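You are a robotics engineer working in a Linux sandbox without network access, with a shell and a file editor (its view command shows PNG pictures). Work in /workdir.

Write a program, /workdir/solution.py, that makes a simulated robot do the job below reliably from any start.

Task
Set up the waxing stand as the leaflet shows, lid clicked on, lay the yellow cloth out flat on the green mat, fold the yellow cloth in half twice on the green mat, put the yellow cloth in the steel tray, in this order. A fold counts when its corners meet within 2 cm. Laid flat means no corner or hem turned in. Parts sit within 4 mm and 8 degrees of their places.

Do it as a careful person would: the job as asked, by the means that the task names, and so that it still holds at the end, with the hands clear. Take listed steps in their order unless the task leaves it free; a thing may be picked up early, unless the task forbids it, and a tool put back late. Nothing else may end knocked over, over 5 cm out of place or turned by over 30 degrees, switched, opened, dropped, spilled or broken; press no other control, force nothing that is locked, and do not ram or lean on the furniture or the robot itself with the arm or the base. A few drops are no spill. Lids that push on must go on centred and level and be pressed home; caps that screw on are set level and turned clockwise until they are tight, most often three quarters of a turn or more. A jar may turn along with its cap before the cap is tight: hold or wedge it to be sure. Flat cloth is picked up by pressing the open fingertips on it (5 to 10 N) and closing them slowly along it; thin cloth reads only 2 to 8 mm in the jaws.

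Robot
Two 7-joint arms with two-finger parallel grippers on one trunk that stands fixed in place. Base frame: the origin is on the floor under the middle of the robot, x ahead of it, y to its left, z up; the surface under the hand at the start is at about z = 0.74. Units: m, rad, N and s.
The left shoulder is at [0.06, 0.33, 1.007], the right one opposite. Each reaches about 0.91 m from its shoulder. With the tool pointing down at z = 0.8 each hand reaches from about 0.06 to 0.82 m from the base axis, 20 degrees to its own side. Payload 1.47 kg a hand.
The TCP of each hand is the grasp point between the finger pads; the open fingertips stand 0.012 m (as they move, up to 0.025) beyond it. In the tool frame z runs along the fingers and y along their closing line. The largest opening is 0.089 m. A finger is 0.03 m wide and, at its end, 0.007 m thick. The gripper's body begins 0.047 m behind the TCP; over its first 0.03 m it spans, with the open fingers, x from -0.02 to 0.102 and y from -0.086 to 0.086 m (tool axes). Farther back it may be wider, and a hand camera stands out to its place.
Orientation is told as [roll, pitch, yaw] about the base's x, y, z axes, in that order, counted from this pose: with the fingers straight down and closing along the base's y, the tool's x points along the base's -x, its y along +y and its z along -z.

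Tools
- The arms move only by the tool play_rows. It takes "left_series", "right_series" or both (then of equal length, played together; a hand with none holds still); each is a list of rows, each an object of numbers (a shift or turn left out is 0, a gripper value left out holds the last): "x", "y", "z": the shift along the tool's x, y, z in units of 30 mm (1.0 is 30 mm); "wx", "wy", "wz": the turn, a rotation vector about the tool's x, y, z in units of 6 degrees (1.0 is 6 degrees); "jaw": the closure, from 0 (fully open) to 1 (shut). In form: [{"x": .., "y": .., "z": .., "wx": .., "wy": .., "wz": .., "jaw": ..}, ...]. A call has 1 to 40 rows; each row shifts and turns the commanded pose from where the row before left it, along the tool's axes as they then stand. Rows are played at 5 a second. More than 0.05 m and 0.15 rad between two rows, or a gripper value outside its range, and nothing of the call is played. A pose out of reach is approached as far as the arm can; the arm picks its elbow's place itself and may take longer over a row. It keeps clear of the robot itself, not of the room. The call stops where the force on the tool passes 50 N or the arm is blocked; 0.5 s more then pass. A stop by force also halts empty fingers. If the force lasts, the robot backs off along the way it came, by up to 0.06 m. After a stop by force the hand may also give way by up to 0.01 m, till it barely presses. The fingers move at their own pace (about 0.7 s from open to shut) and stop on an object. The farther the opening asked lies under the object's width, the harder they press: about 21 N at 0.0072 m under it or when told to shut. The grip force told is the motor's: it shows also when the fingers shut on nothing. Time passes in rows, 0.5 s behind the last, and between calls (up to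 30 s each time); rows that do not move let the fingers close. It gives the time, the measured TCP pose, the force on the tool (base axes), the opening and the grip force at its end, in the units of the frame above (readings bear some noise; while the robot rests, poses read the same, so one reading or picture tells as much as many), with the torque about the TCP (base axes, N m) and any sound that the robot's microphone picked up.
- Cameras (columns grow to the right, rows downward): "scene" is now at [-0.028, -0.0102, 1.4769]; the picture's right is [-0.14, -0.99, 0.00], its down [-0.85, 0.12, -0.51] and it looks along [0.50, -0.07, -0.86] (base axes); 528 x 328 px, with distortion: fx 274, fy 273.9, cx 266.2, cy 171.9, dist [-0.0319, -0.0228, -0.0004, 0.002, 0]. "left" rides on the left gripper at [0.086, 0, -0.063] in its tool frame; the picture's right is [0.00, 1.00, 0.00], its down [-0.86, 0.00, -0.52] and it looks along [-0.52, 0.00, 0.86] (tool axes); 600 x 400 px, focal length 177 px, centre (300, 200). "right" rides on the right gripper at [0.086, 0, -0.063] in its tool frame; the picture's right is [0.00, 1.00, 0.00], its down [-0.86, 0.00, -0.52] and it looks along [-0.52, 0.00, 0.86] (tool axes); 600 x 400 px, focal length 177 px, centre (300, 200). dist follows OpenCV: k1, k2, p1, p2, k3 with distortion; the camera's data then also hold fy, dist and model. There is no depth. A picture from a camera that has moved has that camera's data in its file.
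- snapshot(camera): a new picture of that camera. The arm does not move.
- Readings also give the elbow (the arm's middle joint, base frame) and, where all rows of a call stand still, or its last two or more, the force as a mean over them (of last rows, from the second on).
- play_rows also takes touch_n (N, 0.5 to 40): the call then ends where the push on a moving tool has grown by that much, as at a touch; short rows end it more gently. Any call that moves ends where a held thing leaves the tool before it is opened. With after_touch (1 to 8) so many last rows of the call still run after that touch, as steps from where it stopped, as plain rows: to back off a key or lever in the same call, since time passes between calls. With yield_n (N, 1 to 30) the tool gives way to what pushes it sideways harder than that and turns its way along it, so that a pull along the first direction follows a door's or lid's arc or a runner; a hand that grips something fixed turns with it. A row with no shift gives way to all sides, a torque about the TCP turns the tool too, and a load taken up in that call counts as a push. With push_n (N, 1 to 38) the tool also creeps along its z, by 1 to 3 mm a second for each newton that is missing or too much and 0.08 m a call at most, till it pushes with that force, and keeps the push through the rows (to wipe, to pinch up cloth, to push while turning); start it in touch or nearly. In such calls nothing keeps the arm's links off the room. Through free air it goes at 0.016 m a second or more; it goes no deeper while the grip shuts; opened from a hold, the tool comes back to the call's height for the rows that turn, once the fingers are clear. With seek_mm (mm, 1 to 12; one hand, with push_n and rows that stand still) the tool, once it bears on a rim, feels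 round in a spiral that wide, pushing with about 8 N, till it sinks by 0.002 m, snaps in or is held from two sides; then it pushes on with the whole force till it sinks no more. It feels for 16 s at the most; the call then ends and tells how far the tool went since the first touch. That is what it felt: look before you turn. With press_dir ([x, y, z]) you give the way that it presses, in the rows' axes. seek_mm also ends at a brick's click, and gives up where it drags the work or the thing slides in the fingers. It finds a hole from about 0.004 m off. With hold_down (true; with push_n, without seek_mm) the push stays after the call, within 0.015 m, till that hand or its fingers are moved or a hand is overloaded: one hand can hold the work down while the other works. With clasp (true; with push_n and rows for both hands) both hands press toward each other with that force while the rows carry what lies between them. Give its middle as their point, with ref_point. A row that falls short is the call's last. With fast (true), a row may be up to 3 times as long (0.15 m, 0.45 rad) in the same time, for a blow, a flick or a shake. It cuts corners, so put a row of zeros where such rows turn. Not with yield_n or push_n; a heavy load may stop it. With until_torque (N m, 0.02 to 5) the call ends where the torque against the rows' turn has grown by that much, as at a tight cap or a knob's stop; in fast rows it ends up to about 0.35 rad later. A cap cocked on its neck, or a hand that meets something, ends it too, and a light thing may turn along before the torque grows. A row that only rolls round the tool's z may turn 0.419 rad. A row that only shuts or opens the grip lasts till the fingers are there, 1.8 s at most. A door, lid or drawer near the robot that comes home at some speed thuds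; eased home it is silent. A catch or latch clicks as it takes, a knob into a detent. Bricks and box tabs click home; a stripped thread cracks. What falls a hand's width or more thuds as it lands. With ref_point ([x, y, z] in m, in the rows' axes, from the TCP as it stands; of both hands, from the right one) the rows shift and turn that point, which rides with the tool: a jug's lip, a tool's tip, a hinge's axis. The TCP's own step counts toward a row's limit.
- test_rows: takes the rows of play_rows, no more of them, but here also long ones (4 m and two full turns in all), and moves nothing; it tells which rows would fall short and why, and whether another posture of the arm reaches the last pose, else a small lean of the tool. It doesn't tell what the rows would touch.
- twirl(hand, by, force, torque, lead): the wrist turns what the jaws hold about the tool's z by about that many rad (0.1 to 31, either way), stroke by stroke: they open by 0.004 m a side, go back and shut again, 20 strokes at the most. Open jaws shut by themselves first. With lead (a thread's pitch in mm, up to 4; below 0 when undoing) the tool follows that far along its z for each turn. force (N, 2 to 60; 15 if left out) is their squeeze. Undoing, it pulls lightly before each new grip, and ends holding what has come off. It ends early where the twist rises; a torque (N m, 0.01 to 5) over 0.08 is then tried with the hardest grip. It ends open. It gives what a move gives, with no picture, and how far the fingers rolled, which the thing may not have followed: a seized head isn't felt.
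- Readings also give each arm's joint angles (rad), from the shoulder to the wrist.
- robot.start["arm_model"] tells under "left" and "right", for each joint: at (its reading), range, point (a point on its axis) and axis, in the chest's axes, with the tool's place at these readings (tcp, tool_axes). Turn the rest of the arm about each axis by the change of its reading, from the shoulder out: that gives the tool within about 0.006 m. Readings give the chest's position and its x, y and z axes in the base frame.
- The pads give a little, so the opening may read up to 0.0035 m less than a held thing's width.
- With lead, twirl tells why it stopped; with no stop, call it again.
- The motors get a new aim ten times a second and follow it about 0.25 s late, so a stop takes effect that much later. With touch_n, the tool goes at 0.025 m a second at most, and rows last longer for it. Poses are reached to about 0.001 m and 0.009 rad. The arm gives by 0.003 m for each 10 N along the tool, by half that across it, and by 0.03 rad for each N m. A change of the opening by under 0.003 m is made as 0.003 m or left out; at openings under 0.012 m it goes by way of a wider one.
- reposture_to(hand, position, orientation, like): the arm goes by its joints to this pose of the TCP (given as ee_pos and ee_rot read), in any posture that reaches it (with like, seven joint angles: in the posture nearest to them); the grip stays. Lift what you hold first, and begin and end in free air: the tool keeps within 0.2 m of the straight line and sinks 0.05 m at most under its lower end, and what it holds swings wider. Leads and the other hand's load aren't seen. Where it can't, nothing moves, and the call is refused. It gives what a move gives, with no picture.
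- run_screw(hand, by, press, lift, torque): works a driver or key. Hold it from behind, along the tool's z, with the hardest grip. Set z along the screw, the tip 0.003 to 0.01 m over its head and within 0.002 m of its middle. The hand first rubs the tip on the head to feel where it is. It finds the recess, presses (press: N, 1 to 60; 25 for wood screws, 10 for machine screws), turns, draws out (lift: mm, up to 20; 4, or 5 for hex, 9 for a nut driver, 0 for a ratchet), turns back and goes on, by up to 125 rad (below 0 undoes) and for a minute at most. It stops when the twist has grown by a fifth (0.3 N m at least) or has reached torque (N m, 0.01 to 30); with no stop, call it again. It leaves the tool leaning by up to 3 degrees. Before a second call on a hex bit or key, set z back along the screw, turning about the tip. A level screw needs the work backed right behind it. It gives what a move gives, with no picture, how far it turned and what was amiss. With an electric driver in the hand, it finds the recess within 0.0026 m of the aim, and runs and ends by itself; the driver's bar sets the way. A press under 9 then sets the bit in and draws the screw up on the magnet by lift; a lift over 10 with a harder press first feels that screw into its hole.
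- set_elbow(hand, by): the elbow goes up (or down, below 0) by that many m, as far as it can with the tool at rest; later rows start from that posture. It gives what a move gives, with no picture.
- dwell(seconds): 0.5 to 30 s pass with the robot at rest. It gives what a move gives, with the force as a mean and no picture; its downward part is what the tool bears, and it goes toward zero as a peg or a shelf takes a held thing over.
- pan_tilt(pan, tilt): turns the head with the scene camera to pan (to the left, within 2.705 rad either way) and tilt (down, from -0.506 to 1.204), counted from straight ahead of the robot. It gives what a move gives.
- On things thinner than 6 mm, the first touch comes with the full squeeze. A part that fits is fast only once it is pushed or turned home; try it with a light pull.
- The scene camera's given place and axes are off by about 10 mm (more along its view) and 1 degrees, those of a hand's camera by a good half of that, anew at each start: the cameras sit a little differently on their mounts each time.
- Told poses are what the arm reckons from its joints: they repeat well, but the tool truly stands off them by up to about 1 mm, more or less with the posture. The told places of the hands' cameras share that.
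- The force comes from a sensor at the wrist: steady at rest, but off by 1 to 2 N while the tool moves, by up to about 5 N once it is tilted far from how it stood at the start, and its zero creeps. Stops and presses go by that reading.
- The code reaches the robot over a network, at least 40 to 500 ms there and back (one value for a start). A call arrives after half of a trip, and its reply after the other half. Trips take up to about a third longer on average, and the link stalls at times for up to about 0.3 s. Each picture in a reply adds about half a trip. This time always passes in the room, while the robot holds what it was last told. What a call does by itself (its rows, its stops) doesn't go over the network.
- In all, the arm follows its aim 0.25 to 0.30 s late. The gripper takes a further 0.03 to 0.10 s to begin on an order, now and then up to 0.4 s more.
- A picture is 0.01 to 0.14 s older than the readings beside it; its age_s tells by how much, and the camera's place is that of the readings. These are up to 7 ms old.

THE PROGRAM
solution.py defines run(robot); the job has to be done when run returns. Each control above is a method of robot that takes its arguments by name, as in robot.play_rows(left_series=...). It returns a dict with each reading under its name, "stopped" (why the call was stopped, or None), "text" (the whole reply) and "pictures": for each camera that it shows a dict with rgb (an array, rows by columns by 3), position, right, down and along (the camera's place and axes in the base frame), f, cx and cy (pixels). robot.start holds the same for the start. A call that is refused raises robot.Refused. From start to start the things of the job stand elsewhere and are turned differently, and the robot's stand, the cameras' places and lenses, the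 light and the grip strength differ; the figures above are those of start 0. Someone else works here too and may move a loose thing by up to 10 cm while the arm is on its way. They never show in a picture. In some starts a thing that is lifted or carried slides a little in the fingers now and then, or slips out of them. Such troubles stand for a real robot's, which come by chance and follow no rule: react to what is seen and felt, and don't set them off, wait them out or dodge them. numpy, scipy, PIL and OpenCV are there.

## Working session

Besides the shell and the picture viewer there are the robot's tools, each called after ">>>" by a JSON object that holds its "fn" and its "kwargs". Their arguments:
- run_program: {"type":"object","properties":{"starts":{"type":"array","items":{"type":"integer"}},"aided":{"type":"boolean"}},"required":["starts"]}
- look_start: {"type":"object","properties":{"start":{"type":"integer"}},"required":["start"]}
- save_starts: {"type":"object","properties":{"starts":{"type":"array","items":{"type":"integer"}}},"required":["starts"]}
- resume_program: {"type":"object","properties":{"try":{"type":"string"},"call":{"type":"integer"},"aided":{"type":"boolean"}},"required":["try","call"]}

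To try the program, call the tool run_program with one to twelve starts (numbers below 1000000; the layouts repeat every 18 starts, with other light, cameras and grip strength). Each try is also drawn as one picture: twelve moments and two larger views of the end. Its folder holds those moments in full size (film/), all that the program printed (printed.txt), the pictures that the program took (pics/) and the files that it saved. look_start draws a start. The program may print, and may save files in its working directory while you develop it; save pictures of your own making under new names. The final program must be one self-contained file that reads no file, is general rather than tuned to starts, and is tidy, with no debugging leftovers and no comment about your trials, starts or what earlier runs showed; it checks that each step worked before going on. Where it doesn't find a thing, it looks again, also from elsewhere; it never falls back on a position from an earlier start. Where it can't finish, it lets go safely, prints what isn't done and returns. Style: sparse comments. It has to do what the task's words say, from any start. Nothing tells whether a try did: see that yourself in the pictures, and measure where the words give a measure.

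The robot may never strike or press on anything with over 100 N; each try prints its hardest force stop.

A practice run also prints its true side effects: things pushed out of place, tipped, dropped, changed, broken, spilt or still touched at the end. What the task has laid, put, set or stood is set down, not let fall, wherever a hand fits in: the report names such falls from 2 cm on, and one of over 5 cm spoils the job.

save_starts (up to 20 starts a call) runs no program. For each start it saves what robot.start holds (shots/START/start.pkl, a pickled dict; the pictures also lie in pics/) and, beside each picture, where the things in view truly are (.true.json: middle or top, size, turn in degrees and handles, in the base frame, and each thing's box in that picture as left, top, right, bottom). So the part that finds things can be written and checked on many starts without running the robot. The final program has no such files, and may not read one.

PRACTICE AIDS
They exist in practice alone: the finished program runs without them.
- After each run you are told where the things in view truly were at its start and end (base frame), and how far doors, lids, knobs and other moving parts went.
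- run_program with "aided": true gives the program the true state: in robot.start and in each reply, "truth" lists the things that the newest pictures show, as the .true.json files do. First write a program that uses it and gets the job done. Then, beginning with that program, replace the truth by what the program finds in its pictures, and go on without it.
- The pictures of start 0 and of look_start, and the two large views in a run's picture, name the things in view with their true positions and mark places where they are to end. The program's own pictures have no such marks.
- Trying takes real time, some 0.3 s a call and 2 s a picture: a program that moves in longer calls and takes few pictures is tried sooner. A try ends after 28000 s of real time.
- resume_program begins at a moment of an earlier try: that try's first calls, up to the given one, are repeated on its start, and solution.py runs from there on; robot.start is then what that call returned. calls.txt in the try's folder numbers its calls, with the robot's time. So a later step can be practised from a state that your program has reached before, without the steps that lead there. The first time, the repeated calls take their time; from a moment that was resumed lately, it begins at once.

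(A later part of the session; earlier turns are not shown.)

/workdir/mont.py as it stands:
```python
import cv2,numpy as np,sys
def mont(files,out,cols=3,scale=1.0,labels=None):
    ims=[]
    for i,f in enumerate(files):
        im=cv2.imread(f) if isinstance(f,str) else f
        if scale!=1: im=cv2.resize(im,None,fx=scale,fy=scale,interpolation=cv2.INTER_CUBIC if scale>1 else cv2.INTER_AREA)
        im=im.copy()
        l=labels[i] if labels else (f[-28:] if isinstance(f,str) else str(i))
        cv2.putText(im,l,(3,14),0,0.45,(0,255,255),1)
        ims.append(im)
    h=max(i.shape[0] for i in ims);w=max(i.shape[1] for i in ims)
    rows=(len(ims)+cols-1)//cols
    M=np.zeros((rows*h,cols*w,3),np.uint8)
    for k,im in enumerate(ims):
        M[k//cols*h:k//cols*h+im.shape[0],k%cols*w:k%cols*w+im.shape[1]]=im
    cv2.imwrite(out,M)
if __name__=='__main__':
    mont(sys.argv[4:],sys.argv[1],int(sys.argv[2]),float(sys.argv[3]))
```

```bash
cd /workdir; for v in 1 2 3 4 5; do echo "== v$v"; sed -n '/^class Cloth/,$p' dev/cloth_v$v.py | grep -A1 -E '^    def ' | grep -v '^--' | tr -s ' ' | tr '\n' ' ' | sed 's/ def /\n/g' | grep '"""' | cut -c1-200; done; cat dev/run_spread.py dev/run_flat.py; grep -l "fast" runs/*/solution.py 2>/dev/null | head; ls runs/107_start0 | head -30
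```

```text
== v1
survey(self):  """Both hands look at their halves of the mat.""" 
bring(self, poses, jaw=None, floor=0.81):  """Takes empty hands to their poses; together if the way is clear.""" 
touching(hand, point, yaw, width, z, least=0.0):  """The pose that has the fingertips' lowest edge at the point, leaning across the jaws if the reach needs it.""" 
press(self, poses, jaws, push):  """Sets the fingertips down on the cloth.""" 
slide(self, shifts, jaws, push, tilts=None):  """Moves the hands along the table and their jaws through the given closures, pressing all the while.""" 
imbalance(self, hand):  """Where the load lies between the pads, from -1 to 1 along the tool's y.""" 
level_pads(self, jaws, push):  """Rocks the hands till both pads bear: one that only hovers doesn't take the cloth along.""" 
pinch(self, pinches, push=7, top=LYING):  """Pinches up the cloth and lifts it a little; tells whether each of the hands has it.""" 
find(self):  """Looks for the cloth with the head; gives a point on it.""" 
view_heap(self):  """Finds the cloth, and at first the tray that it lies in.""" 
over_rim(self, point):  """How far the point lies outside the tray's rim, and the way along the rim there.""" 
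take_heap(self):  """Takes the cloth with the right hand by the tip that sticks out most.""" 
trail(self, end, low):  """Lets the cloth hang from the right hand and draws it out over the mat, to the right.""" 
hang(self, ahead, depth, apart, yaw):  """Lifts the cloth till it hangs between the hands; gives their height and distance.""" 
open_up(self):  """From any state to lying roughly open, with two corners free at the far side.""" 
spread(self, seen):  """Lifts the cloth by its far corners, lays it down again and smooths out the pinches.""" 
square_up(self, seen):  """Draws the corners to those of a true square, each pair of opposite ones together.""" 
== v2
survey(self):  """Both hands look at their halves of the mat.""" 
bring(self, poses, jaw=None, floor=0.81):  """Takes empty hands to their poses; together if the way is clear.""" 
touching(hand, point, yaw, width, z, least=0.0):  """The pose that has the fingertips' lowest edge at the point, leaning across the jaws if the reach needs it.""" 
press(self, poses, jaws, push):  """Sets the fingertips down on the cloth.""" 
slide(self, goals, jaws, push):  """Moves the hands along the table and their jaws through the given closures, pressing all the while.""" 
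imbalance(self, hand):  """Where the load lies between the pads, from -1 to 1 along the tool's y.""" 
level_pads(self, jaws, push):  """Rocks the hands till both pads bear: one that only hovers doesn't take the cloth along.""" 
pinch(self, pinches, push=7, top=LYING):  """Pinches up the cloth and lifts it a little; tells whether each of the hands has it.""" 
find(self):  """Looks for the cloth with the head; gives a point on it.""" 
view_heap(self):  """Finds the cloth, and at first the tray that it lies in.""" 
over_rim(self, point):  """How far the point lies outside the tray's rim, and the way along the rim there.""" 
take_heap(self):  """Takes the cloth with the right hand by the tip that sticks out most.""" 
trail(self, end, low):  """Lets the cloth hang from the right hand and draws it out over the mat, to the right.""" 
hang(self, ahead, depth, apart, yaw):  """Lifts the cloth till it hangs between the hands; gives their height and distance.""" 
open_up(self):  """From any state to lying roughly open, with two corners free at the far side.""" 
spread(self, seen):  """Lifts the cloth by its far corners, lays it down again and smooths out the pinches.""" 
square_up(self, seen):  """Draws the corners to those of a true square, each pair of opposite ones together.""" 
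take_both_layers(self, hand, hem, ahead, back=0.026, lean=0.15):  """The pads' far edges draw the upper hem back, then their near edges come down on the lower one.""" 
stow(self, seen, inner=0.032, step=0.004):  """Takes the folded cloth by the middle of its last fold and lays it into the tray.""" 
put_down(self):  """Lays whatever the hands still hold onto the mat.""" 
== v3
survey(self):  """Both hands look at their halves of the mat.""" 
bring(self, poses, jaw=None, floor=0.81):  """Takes empty hands to their poses; together if the way is clear.""" 
touching(hand, point, yaw, width, z, least=0.0):  """The pose that has the fingertips' lowest edge at the point, leaning across the jaws if the reach needs it.""" 
press(self, poses, jaws, push):  """Sets the fingertips down on the cloth.""" 
slide(self, goals, jaws, push):  """Moves the hands along the table and their jaws through the given closures, pressing all the while.""" 
imbalance(self, hand):  """Where the load lies between the pads, from -1 to 1 along the tool's y.""" 
level_pads(self, jaws, push):  """Rocks the hands till both pads bear: one that only hovers doesn't take the cloth along.""" 
pinch(self, pinches, push=7, top=LYING):  """Pinches up the cloth and lifts it a little; tells whether each of the hands has it.""" 
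gather(self, pinches, push):  """Closes the pads along the cloth; a hand that has too little of it gathers more at the same place.""" 
find(self):  """Looks for the cloth with the head; gives a point on it.""" 
view_heap(self):  """Finds the cloth, and at first the tray that it lies in.""" 
over_rim(self, point):  """How far the point lies outside the tray's rim, and the way along the rim there.""" 
take_heap(self):  """Takes the cloth with the right hand by the tip that sticks out most.""" 
trail(self, end, low):  """Lets the cloth hang from the right hand and draws it out over the mat, to the right.""" 
take_tip(self, way, above, yaw):  """Pinches a single layer by the tip that points that way, with the left hand.""" 
hang(self, ahead, depth, apart, yaws):  """Lifts the cloth till it hangs taut between the hands; gives their height and distance.""" 
open_up(self):  """From any state to lying roughly open, with two corners free at the near side.""" 
spread(self, seen):  """Lifts the cloth by its near corners, lays it down again and smooths out the pinches.""" 
square_up(self, seen):  """Draws the corners to those of a true square, each pair of opposite ones together.""" 
take_both_layers(self, hand, hem, ahead, back=0.026, lean=0.15):  """The pads' far edges draw the upper hem back, then their near edges come down on the lower one.""" 
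stow(self, seen, inner=0.032, step=0.004):  """Takes the folded cloth by the middle of its last fold and lays it into the tray.""" 
put_down(self):  """Lays whatever the hands still hold onto the mat.""" 
== v4
survey(self):  """Both hands look at their halves of the mat.""" 
bring(self, poses, jaw=None, floor=0.81):  """Takes empty hands to their poses; together if the way is clear.""" 
touching(hand, point, yaw, width, z, least=0.0):  """The pose that has the fingertips' lowest edge at the point, leaning across the jaws if the reach needs it.""" 
press(self, poses, jaws, push):  """Sets the fingertips down on the cloth.""" 
slide(self, goals, jaws, push):  """Moves the hands along the table and their jaws through the given closures, pressing all the while.""" 
imbalance(self, hand):  """Where the load lies between the pads, from -1 to 1 along the tool's y.""" 
level_pads(self, jaws, push):  """Rocks the hands till both pads bear: one that only hovers doesn't take the cloth along.""" 
pinch(self, pinches, push=7, top=LYING):  """Pinches up the cloth and lifts it a little; tells whether each of the hands has it.""" 
gather(self, pinches, push):  """Closes the pads along the cloth; a hand that has too little of it gathers more at the same place.""" 
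find(self):  """Looks for the cloth with the head; gives a point on it.""" 
view_heap(self):  """Finds the cloth, and at first the tray that it lies in.""" 
over_rim(self, point):  """How far the point lies outside the tray's rim, and the way along the rim there.""" 
take_heap(self):  """Takes the cloth with the right hand by the tip that sticks out most.""" 
trail(self, end, low):  """Lets the cloth hang from the right hand and draws it out over the mat, to the right.""" 
take_tip(self, way, above, yaw):  """Pinches a single layer by the tip that points that way, with the left hand.""" 
hang(self, ahead, depth, apart, yaws):  """Lifts the cloth till it hangs taut between the hands; gives their height and distance.""" 
open_up(self):  """From any state to lying roughly open, with two corners free at the near side.""" 
spread(self, seen):  """Lifts the cloth by its near corners, lays it down again and smooths out the pinches.""" 
square_up(self, seen):  """Draws the corners to those of a true square, each pair of opposite ones together.""" 
fold(self, way, end):  """Lifts the cloth by the line between the hands and lays both halves down together, going that way.""" 
fold_once(self, seen, offset=0.007):  """The far half goes below and is left a little longer, so that its hem can be pinched afterwards.""" 
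stow(self, seen, inner=0.032, step=0.004):  """Takes the folded cloth by the middle of its last fold and lays it into the tray.""" 
put_down(self):  """Lays whatever the hands still hold onto the mat.""" 
== v5
survey(self):  """Both hands look at their halves of the mat.""" 
bring(self, poses, jaw=None, floor=0.81):  """Takes empty hands to their poses; together if the way is clear.""" 
touching(hand, point, yaw, width, z, least=0.0):  """The pose that has the fingertips' lowest edge at the point, leaning across the jaws if the reach needs it.""" 
press(self, poses, jaws, push):  """Sets the fingertips down on the cloth.""" 
slide(self, goals, jaws, push):  """Moves the hands along the table and their jaws through the given closures, pressing all the while.""" 
imbalance(self, hand):  """Where the load lies between the pads, from -1 to 1 along the tool's y.""" 
level_pads(self, jaws, push):  """Rocks the hands till both pads bear: one that only hovers doesn't take the cloth along.""" 
pinch(self, pinches, push=7, top=LYING, **options):  """Pinches up the cloth and lifts it a little; tells whether each of the hands has it.""" 
close_again(self, pinches, push):  """Lets the pinched ridge stand and gathers more cloth into it.""" 
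gather(self, pinches, push, firm=0.0014, wider=0.032):  """Closes the pads along the cloth; a hand that has too little of it gathers more at the same place.""" 
find(self):  """Looks for the cloth with the head; gives a point on it.""" 
view_heap(self):  """Finds the cloth, and at first the tray that it lies in.""" 
over_rim(self, point):  """How far the point lies outside the tray's rim, and the way along the rim there.""" 
take_heap(self):  """Takes the cloth with the right hand by the tip that sticks out most; gives the way from there into it.""" 
trail(self, inward):  """Lets the cloth hang from the right hand and draws it out over the mat to the right, its flaps beneath.""" 
take_tip(self, way, above, yaw, depth):  """Pinches a single layer by the tip that points that way, with the left hand.""" 
hang(self, ahead, depth, apart, yaws):  """Lifts the cloth till it hangs taut between the hands; gives their height and distance.""" 
open_up(self):  """From any state to lying roughly open, with two corners free at the near side.""" 
turn_over(self, seen):  """Lifts the cloth by its near tips and lays it away from the robot, so that the other two come to lie near.""" 
spread(self, seen):  """Lifts the cloth by its near corners, lays it down again and smooths out the pinches.""" 
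square_up(self, seen):  """Draws the corners to those of a true square, each pair of opposite ones together.""" 
pull(self, points, shifts, push=15):  """Presses on the cloth at two points and draws them apart.""" 
surplus(self, hand, way, outward):  """By how much the hem is longer from the pinch on that way than the other way.""" 
even_out(self, way, wanted):  """Gathers more cloth from the longer side, till the pinches part it as wanted.""" 
fold(self, way, end):  """Lifts the cloth by the line between the hands and lays both halves down together, going that way.""" 
fold_once(self, seen, offset=0.007):  """The far half goes below and is left a little longer, so that its hem can be pinched afterwards.""" 
stow(self, seen, inset=0.014, width=0.04):  """Takes the folded cloth by the middle of its last fold and lays it into the tray.""" 
put_down(self):  """Lays whatever the hands still hold onto the mat.""" 
outline(seen, **options):  """The sides' lengths, from the far one anticlockwise, and how blunt each tip is.""" 
lay_out(self, seen=None):  """Opens the cloth up and spreads it till it lies flat.""" 
def run(robot):
    b=Body(robot);site=Site(b)
    site.find_mat();log('mat',site.mat)
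    views=site.study_mat('left');site.note_leaflet(views);site.park('left')
    site.study_mat('right');site.park('right');checkpoint(site,'calibrated');log(site.mat,site.leaflet)
    c=Cloth(site)
    refresh()
    variant=VARIANT(site)
    if not c.open_up(): log('FAILED');return
    seen=c.survey();checkpoint(site,'rough')
    if not c.relay(seen,variant): log('FAILED relay');return
    seen=c.survey();checkpoint(site,'laid')
    for i in range(2):
        if seen.share<0.8: log('FAILED share');return
        if not c.square_up(seen): break
        seen=c.survey();checkpoint(site,'squared')
    if not c.fold_once(seen): log('FAILED fold');return
    seen=c.survey();checkpoint(site,'folded')
def VARIANT(site):
    tray=true('steel tray')
    known={0:(0.403,-0.431),1:(0.551,-0.322),2:(0.56,-0.314),3:(0.454,-0.261),4:(0.377,-0.396),5:(0.581,-0.278),6:(0.471,-0.431),7:(0.565,-0.333),8:(0.535,-0.368),9:(0.418,-0.461),10:(0.466,-0.368),11:(0.612,-0.422),12:(0.592,-0.426),13:(0.385,-0.585),14:(0.563,-0.409),16:(0.55,-0.413),17:(0.663,-0.405)}
    if not tray: return 3
    return min(known,key=lambda k:np.linalg.norm(np.array(known[k])-tray[0]['centre'][:2]))%4
@guarded
def run(robot):
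    global FLAP
    b,site,c=calibrated(robot)
    k=[0,1,2,3,8,9,10,11,12,13,15,17].index(START[0])
    TWISTS[0]=(0.95,1.3,1.65)[k%3]; FLAP=(0.047,0.032,0.047,0.047)[k%4]
    log('STAGE variant',TWISTS[0],FLAP)
    ok=c.attempt(c.open_up); seen=c.survey(); stage('open_up')
    if ok and seen.share>0.8:
        c.attempt(c.smooth,seen); seen=c.survey(); stage('smooth')
runs/039_start0/solution.py
runs/040_start0/solution.py
runs/041_start0/solution.py
runs/042_start0/solution.py
runs/043_start0/solution.py
runs/044_start0/solution.py
runs/045_start0/solution.py
runs/046_start0/solution.py
runs/047_start0/solution.py
runs/048_start0/solution.py
calls.txt
film
film.png
log.txt
pics
printed.txt
sil_01.png
sil_02.png
sil_03.png
sil_04.png
sil_05.png
sil_06.png
sil_07.png
sil_08.png
sil_09.png
sil_10.png
site.pkl
solution.py
```

View /workdir/runs/107_start17/film.png

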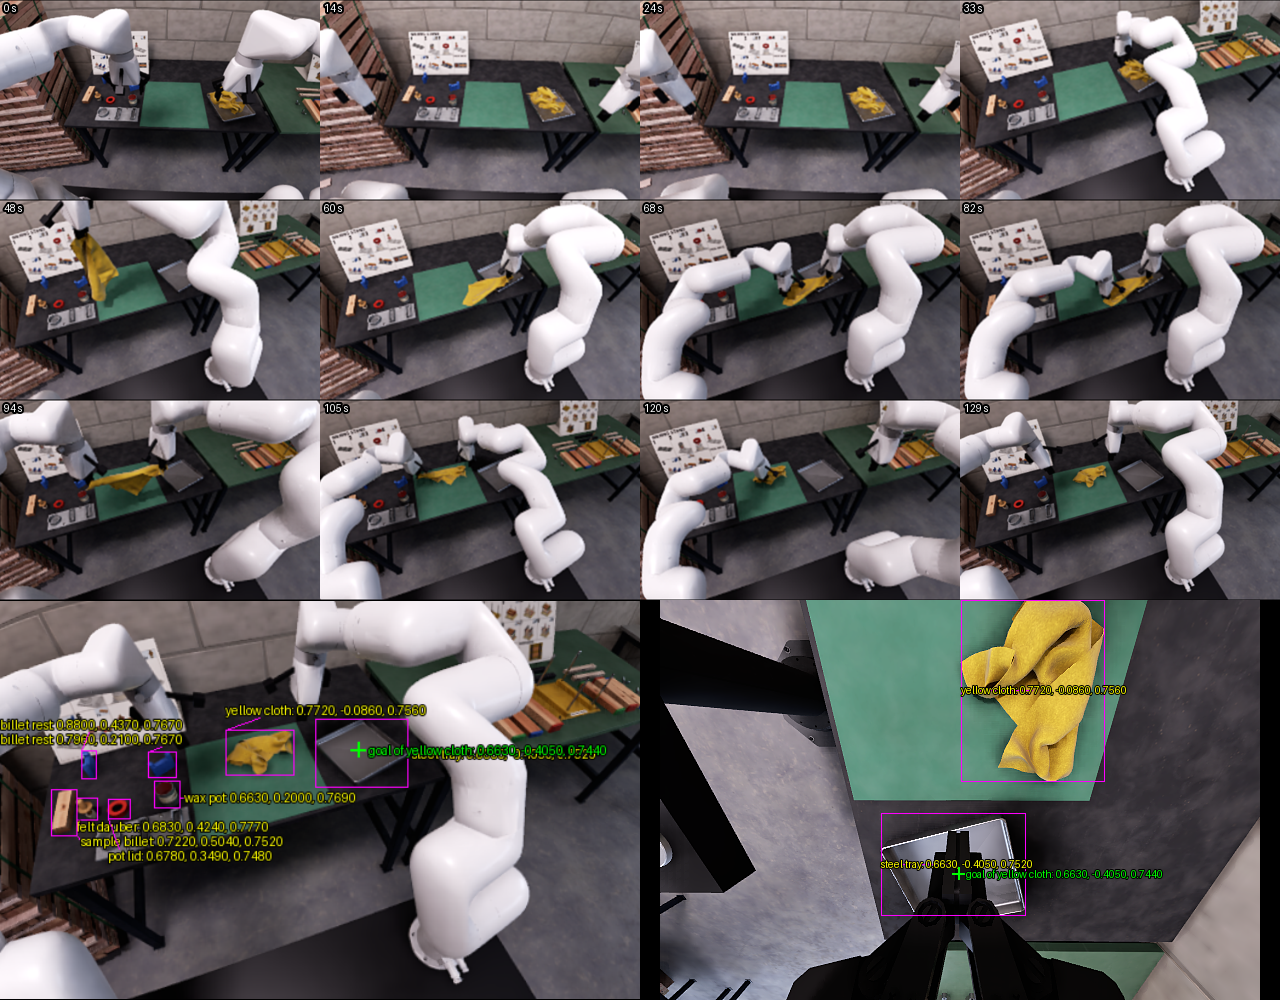

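```bash
cd /workdir; cat tv.py; python3 tv.py 4 1 0.2 tip 0 107_start17 107_start3 107_start15 107_start8 107_start2 107_start13 107_start0 107_start12 2>&1 | tail -3; ls runs/107_start17/pics
```

```text
import sys,glob,cv2,pickle,re,numpy as np
from mont import mont
from sv import *
# tv.py cols scale half word k run... : the picture before the k-th log line that begins with word, laid flat round the logged point
cols,scale,half,word,k=int(sys.argv[1]),float(sys.argv[2]),float(sys.argv[3]),sys.argv[4],int(sys.argv[5])
ims=[];names=[]
for a in sys.argv[6:]:
  for d in sorted(glob.glob('runs/'+(a.replace('_','_start') if '_' in a else a+'_*')),key=lambda s:int(s.split('start')[1])):
    S=pickle.load(open(d+'/site.pkl','rb'))
    L=[l for l in open(d+'/log.txt') if re.match(r'\s*[\d.]+ #\d+ '+word+' ',l)]
    if len(L)<=k or len(L)<-k: continue
    l=L[k]; call=int(l.split()[1][1:]); xy=np.array([float(v) for v in re.findall(r"\[([^\]]*)\]",l)[int(word=="heap")].split()[:2]])
    calls=[c.split() for c in open(d+'/calls.txt')]; calls=[c for c in calls if c[0].isdigit()]
    total=int(re.findall(r'#(\d+)',open(d+'/log.txt').read())[-1]); 
    off=int(re.search(r'first (\d+)',open(d+'/resumed.txt').read()).group(1)) if glob.glob(d+'/resumed.txt') else 0
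    f=flat(d,call+off,1)[0]; cam=f.split('_')[-1][:-4]; v=View(pic(f),S['mounts'].get(cam,np.zeros(6)))
    plan=Plan(xy-half,xy+half,0.0007)
    im=np.nan_to_num(np.stack([plan.of(v,np.ascontiguousarray(v.rgb[...,i]),0.745) for i in (2,1,0)],-1))[::-1,::-1]
    im=np.ascontiguousarray(np.clip(im*220/np.percentile(im,97),0,255).astype(np.uint8))
    px=lambda p:tuple(int(v) for v in np.rint((xy+half-np.array(p[:2]))/0.0007)[::-1])
    A=open(d+'/log.txt').read().split('\n'); i=A.index(l.rstrip('\n'))
    T=[re.search(r'TRUE.*?(\[\[.*?\]\])',x) for x in A[:i]]; T=[t for t in T if t]
    if T:
        for n,c in enumerate(eval(T[-1].group(1))): cv2.circle(im,px(c),3,(0,0,255),-1); cv2.putText(im,str(n),px(c),0,0.6,(255,255,255),1)
    V=[np.array([float(v) for v in g.replace(","," ").split()]) for g in re.findall(r"\[([^\]]*)\]",l)]
    if word=='tip' and len(V)>=3:
        for s_ in (-1,1):
            c=V[0]+(0.032+s_*0.0235)*V[1]+0.014*V[2]; cv2.line(im,px(c-0.015*V[2]),px(c+0.015*V[2]),(255,0,0),2)
    ims.append(im);names.append(d[5:])
mont(ims,'v/a.png',cols,scale,names)
  File "/workdir/mont.py", line 11, in mont
    h=max(i.shape[0] for i in ims);w=max(i.shape[1] for i in ims)
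ValueError: max() iterable argument is empty
000_left.json
000_left.png
000_right.json
000_right.png
000_scene.json
000_scene.png
015_scene.json
015_scene.png
017_right.json
017_right.png
036_left.json
036_left.png
064_right.json
064_right.png
073_left.json
073_left.png
074_right.json
074_right.png
```

```bash
cd /workdir; sed -i 's/0.032+s_/0.047+s_/' tv.py; python3 tv.py 4 0.7 0.16 tip 0 107; cp v/a.png v/b.png;  python3 tv.py 3 0.7 0.2 tip -1 107_0 107_2 107_3 107_8 107_9 107_10 107_13 107_15 107_17
```

```text
(no output)
```

View /workdir/v/b.png

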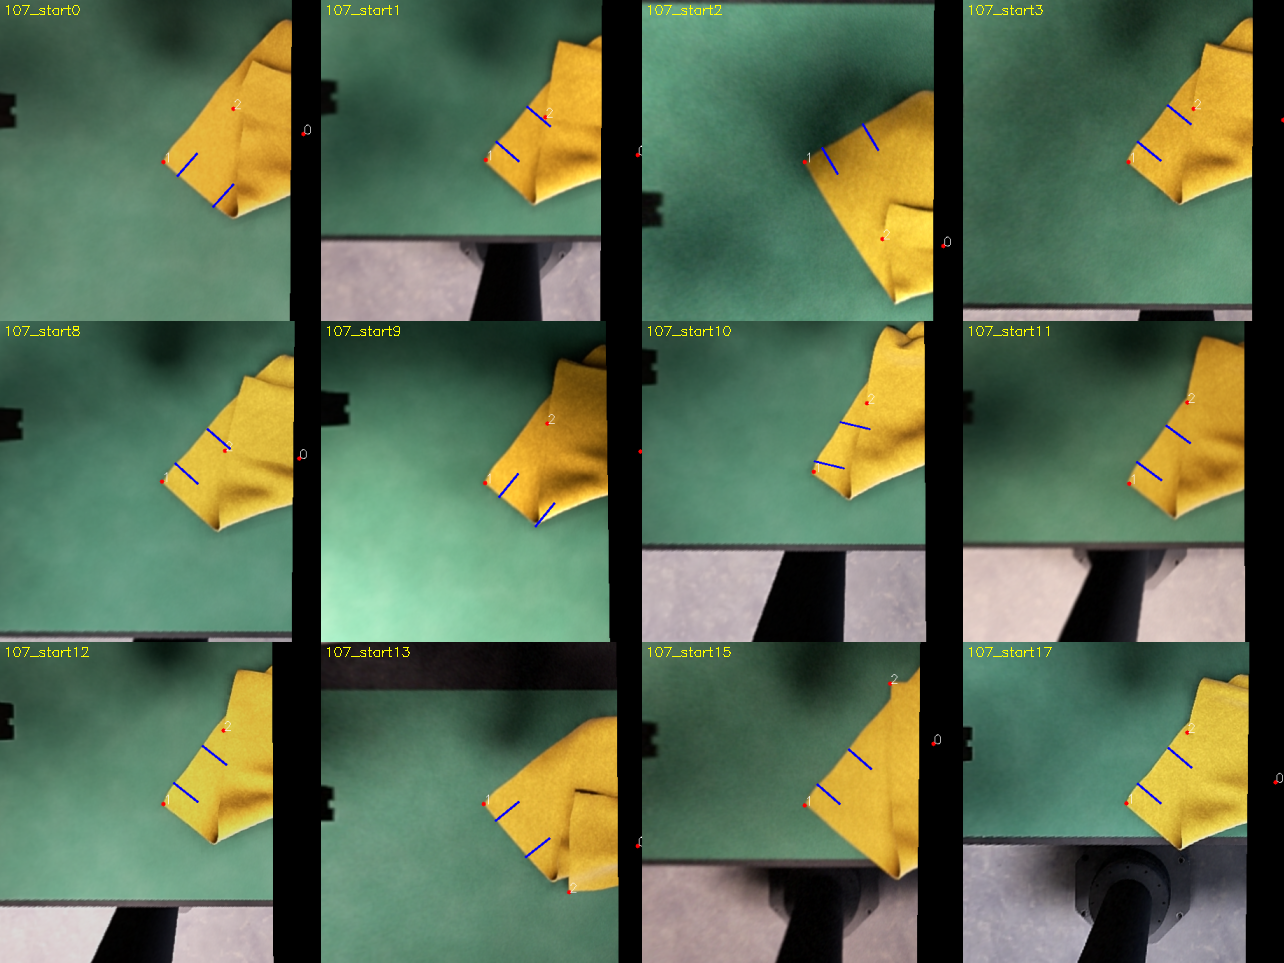

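View /workdir/v/a.png

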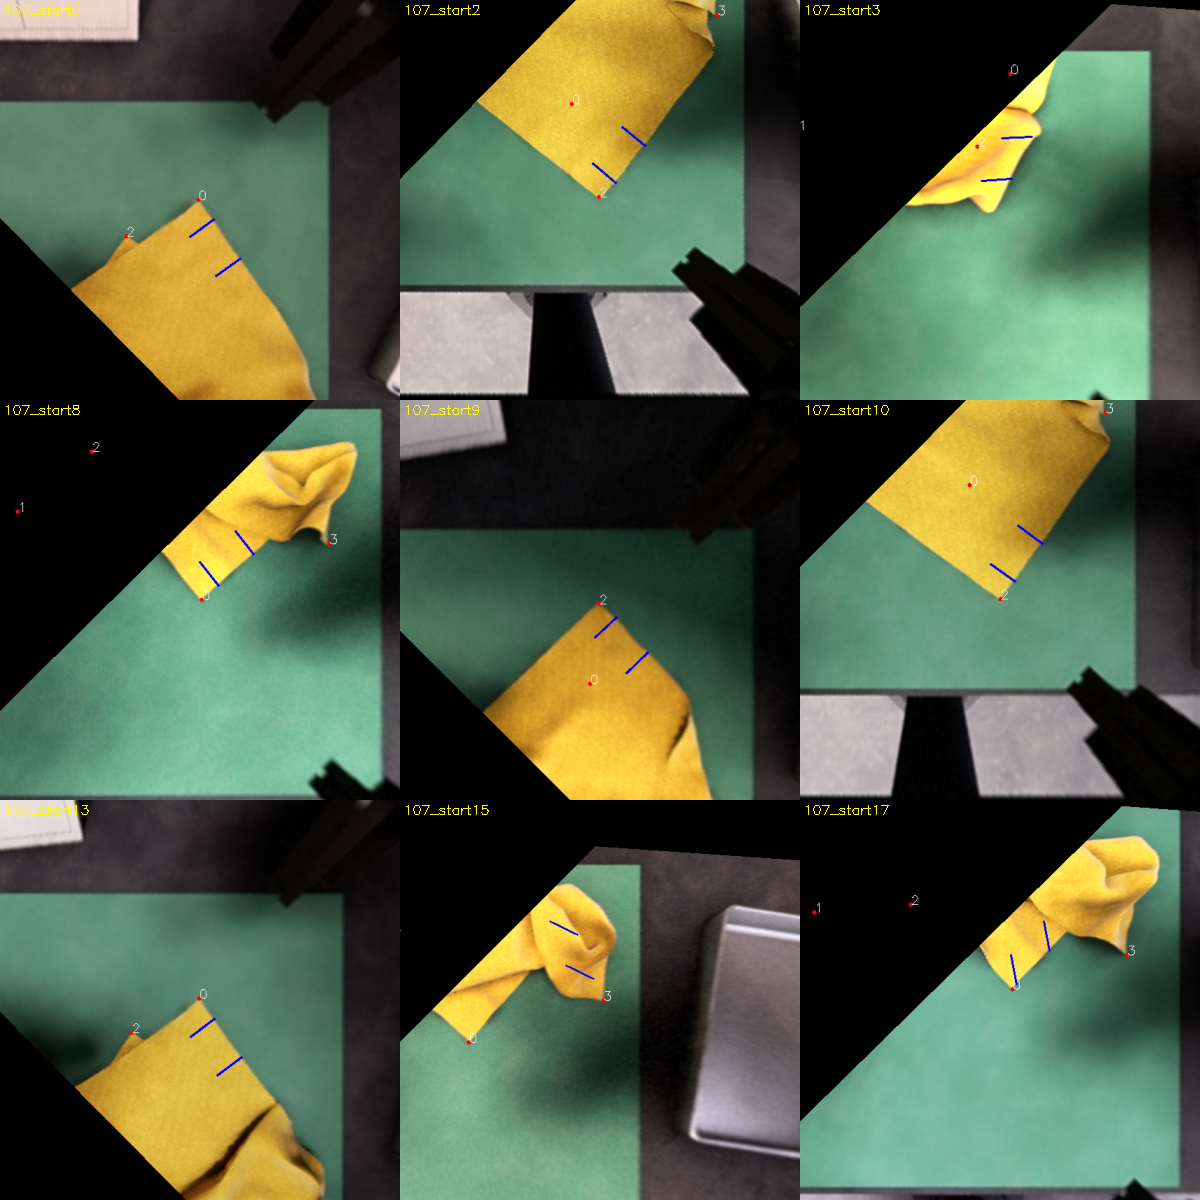

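```bash
cd /workdir; cat sr.py; python3 sr.py 3 0.62 107_0:0 107_2:0 107_8:0 107_9:0 107_10:0 107_11:0 107_13:0 107_0:4 107_10:3
```

```text
import sys,glob,cv2,pickle,numpy as np
from mont import mont
from sv import *
# sr.py cols scale run ... ; every survey pair of a (resumed) run, laid flat
def lay(d,fs):
    S=pickle.load(open(d+'/site.pkl','rb')); plan=Plan(S['mat'][:2]-0.22,S['mat'][:2]+0.22,0.001); tot=0;W=0
    for f in fs:
        cam=f.split('_')[-1][:-4]; v=View(pic(f),S['mounts'].get(cam,np.zeros(6)))
        laid=np.stack([plan.of(v,np.ascontiguousarray(v.rgb[...,i]),0.745) for i in (2,1,0)],-1)
        w=(np.isfinite(laid[...,0])/np.linalg.norm(level(plan.xy,0.745)-v.position,axis=-1)**40)[...,None]
        tot=tot+w*np.nan_to_num(laid);W=W+w
    im=(tot/np.maximum(W,1e-9))[::-1,::-1]
    return np.ascontiguousarray(np.clip(im*220/np.percentile(im,97),0,255).astype(np.uint8))
ims=[];names=[]
for a in sys.argv[3:]:
    r,_,sel=a.partition(':'); d=glob.glob('runs/'+(r.replace('_','_start') if '_' in r else r+'_*'))[0]
    fs=sorted(f for f in glob.glob(d+'/pics/*.png') if not f.split('/')[-1].startswith('000'))
    n=lambda f:int(f.split('/')[-1].split('_')[0])
    pairs=[(f,g) for f,g in zip(fs,fs[1:]) if f.endswith('left.png') and g.endswith('right.png') and n(g)==n(f)+1 and abs(pic(f)['position'][2]-1.02)<0.03 and abs(pic(g)['position'][2]-1.02)<0.03]
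    for k in ([int(k) for k in sel.split(',')] if sel else range(len(pairs))):
        if -len(pairs)<=k<len(pairs): ims.append(lay(d,pairs[k])); names.append(f'{r}:{k}')
mont(ims,'v/a.png',int(sys.argv[1]),float(sys.argv[2]),names)
```

View /workdir/v/a.png

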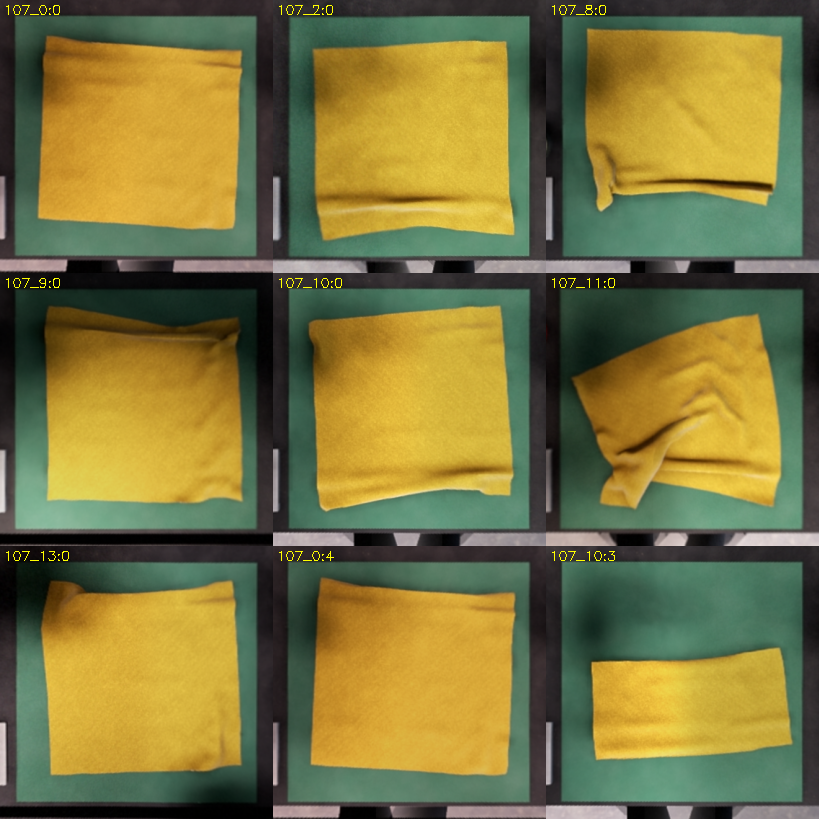

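```bash
cd /workdir; for v in 1 3 5; do echo "== v$v"; sed -n '/    def spread/,/    def square_up/p' dev/cloth_v$v.py; done; sed -n '/    def turn_over/,/    def spread/p' dev/cloth_v5.py; sed -n '/    def square_up/,/    def surplus/p' dev/cloth_v5.py; cat dev/run_var.py
```

```text
== v1
    def spread(self, seen):
        """Lifts the cloth by its far corners, lays it down again and smooths out the pinches."""
        outer, inner, yaw = 0.014, 0.052, 0.75 * np.pi
        if not self.pinch({h: Pinch.inside(*seen.tip([1, side]), outer, inner, side * yaw) for h, side in SIDE.items()}):
            self.let_go(*HANDS)
            return False
        end = CLOTH / 2 - inner / np.sqrt(2)
        gap = self.lay(-0.19, end - 0.025, CLOTH, 2 * end, yaw, low=0.8)
        self.carry(self.pair(end - 0.012, 0.79, gap, yaw))
        self.carry(self.pair(end - 0.024, 0.772, gap, yaw), step=0.006)
        self.bear({h: 1 for h in HANDS}, 4); cloth_truth('down')
        jaws = np.linspace(jaw_for(0.012), jaw_for(inner - outer), 8)
        self.slide({h: unit([1, side]) * (inner - outer) / 2 for h, side in SIDE.items()}, {h: jaws for h in HANDS}, 4)
        cloth_truth('opened')
        self.slide({h: np.array([0.024, side * 0.003]) for h, side in SIDE.items()}, {h: jaws[[-1] * 6] for h in HANDS}, 4)
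        self.rise(HANDS)
        return True

    def square_up(self, seen):
== v3
    def spread(self, seen):
        """Lifts the cloth by its near corners, lays it down again and smooths out the pinches."""
        outer, inner, yaws = 0.014, 0.052, {'left': 0.25 * np.pi, 'right': -1.25 * np.pi}
        if not self.pinch({h: Pinch.inside(*seen.tip([-1, side]), outer, inner, yaws[h]) for h, side in SIDE.items()}):
            self.let_go(*HANDS)
            return False
        end = inner / np.sqrt(2) - CLOTH / 2
        gap = self.lay(0.19, end + 0.025, CLOTH, -2 * end, yaws, low=0.8)
        self.carry(self.pair(end + 0.012, 0.79, gap, yaws))
        self.carry(self.pair(end + 0.024, 0.772, gap, yaws), step=0.006)
        self.bear({h: 1 for h in HANDS}, 4); cloth_truth('down')
        jaws = np.linspace(jaw_for(0.012), jaw_for(inner - outer), 8)
        self.drag({h: unit([-1, side]) * (inner - outer) / 2 for h, side in SIDE.items()}, {h: jaws for h in HANDS}, 4)
        cloth_truth('opened')
        self.drag({h: np.array([-0.024, side * 0.003]) for h, side in SIDE.items()}, {h: jaws[[-1] * 6] for h in HANDS}, 4)
        self.rise(HANDS)
        return True

    def square_up(self, seen):
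== v5
    def spread(self, seen):
        """Lifts the cloth by its near corners, lays it down again and smooths out the pinches."""
        outer, inner, yaws = 0.014, 0.052, {'left': 0.25 * np.pi, 'right': -1.25 * np.pi}
        if not self.pinch({h: Pinch.inside(*seen.tip([-1, side]), outer, inner, yaws[h]) for h, side in SIDE.items()}):
            return False
        end = inner / np.sqrt(2) - CLOTH / 2
        gap = self.lay(0.19, end + 0.025, CLOTH, -2 * end, yaws, low=0.8)
        self.carry(self.pair(end + 0.012, 0.79, gap, yaws))
        self.carry(self.pair(end + 0.024, 0.772, gap, yaws), step=0.006)
        self.bear({h: 1 for h in HANDS}, 4); cloth_truth('down')
        jaws = np.linspace(jaw_for(0.012), jaw_for(inner - outer), 8)
        self.drag({h: unit([-1, side]) * (inner - outer) / 2 for h, side in SIDE.items()}, {h: jaws for h in HANDS}, 4)
        cloth_truth('opened')
        self.drag({h: np.array([-0.024, side * 0.003]) for h, side in SIDE.items()}, {h: jaws[[-1] * 6] for h in HANDS}, 4)
        self.rise(HANDS)
        return True

    def square_up(self, seen):
    def turn_over(self, seen):
        """Lifts the cloth by its near tips and lays it away from the robot, so that the other two come to lie near."""
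        tips = {h: seen.tip([-1, side]) for h, side in SIDE.items()}
        if not self.pinch({h: Pinch.around(tip + 0.042 * inward, across(inward), 0.04, SIDE[h] * 0.85 * np.pi) for h, (tip, inward) in tips.items()},
                          firm=0.0018, wider=0.06):
            return False
        self.lay(-0.19, 0.14, 0.31, 0.34, {h: side * np.pi for h, side in SIDE.items()})
        self.let_go(*HANDS)
        return True

    def spread(self, seen):
    def square_up(self, seen):
        """Draws the corners to those of a true square, each pair of opposite ones together."""
        tips, meets = seen.corners()
        model, middle = CORNERS * CLOTH / 2, meets.mean(0)
        yaw = np.angle(np.sum(((meets - middle) @ [1, 1j]) * np.conj(model @ [1, 1j])))
        shifts = self.centre + np.clip(middle - self.centre, -0.015, 0.015) + turned(model, np.clip(yaw, -0.05, 0.05)) - meets
        log('shifts', (shifts * 1000).round().tolist(), 'blunt', (np.linalg.norm(meets - tips, axis=1) * 1000).round())
        pairs = sorted(({'left': 1, 'right': 3}, {'left': 2, 'right': 0}), key=lambda p: np.linalg.norm(meets[p['left']] - meets[p['right']]))
        moved = False
        for pair in pairs:
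            if max(np.linalg.norm(shifts[i]) for i in pair.values()) > 0.006:
                points = {h: meets[i] + 0.045 * unit(middle - meets[i]) for h, i in pair.items()}
                self.press({h: self.touching(h, p, azimuth(h, p) + SIDE[h] * (0.6 if np.linalg.norm(p - SHOULDER[h][:2]) < 0.66 else 3.14), 0, LYING + 0.004) for h, p in points.items()},
                           {h: 1 for h in HANDS}, 4)
                steps = int(max(np.linalg.norm(shifts[i]) for i in pair.values()) / 0.006) + 2
                self.drag({h: shifts[i] for h, i in pair.items()}, {h: [1] * steps for h in HANDS}, 4)
                self.rise(HANDS)
                moved = True
        return moved

    def pull(self, points, shifts, push=15):
        """Presses on the cloth at two points and draws them apart."""
        cloud, options = self.site.cloud(), {}
        for hand, point in points.items():
            poses = [self.touching(hand, point, own_yaw(hand, point, yaw), 0, LYING + 0.004) for yaw in np.arange(8) * np.pi / 4]
            options[hand] = [(strain(hand, p) + 500 * max(0, 0.015 - self.site.room(p, 0, cloud)) + 0.2 * abs(p.yaw - self.body.aim[hand].yaw), p) for p in poses]
        cost, _, poses = min((a + b + 500 * max(0, 0.03 - hands_apart({'left': p, 'right': q})), id(p) + id(q), {'left': p, 'right': q})
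                             for a, p in options['left'] for b, q in options['right'] if a + b < 20)
        log('pull', round(cost, 2), [(round(p.yaw, 2), p.lean.round(2)) for p in poses.values()])
        self.press(poses, {h: 1 for h in HANDS}, push)
        for k in range(3):
            self.drag({h: s / 3 for h, s in shifts.items()}, {h: [1] * 2 for h in HANDS}, push)
            log('  force', self.body.force('left'), self.body.force('right')); cloth_truth()
        self.rise(HANDS); cloth_truth()

    def surplus(self, hand, way, outward):
@guarded
def run(robot):
    b,site,c=resume(robot,'038_start0')
    seen=c.survey()
    assert c.relay(seen,VAR)
    c.survey()
```

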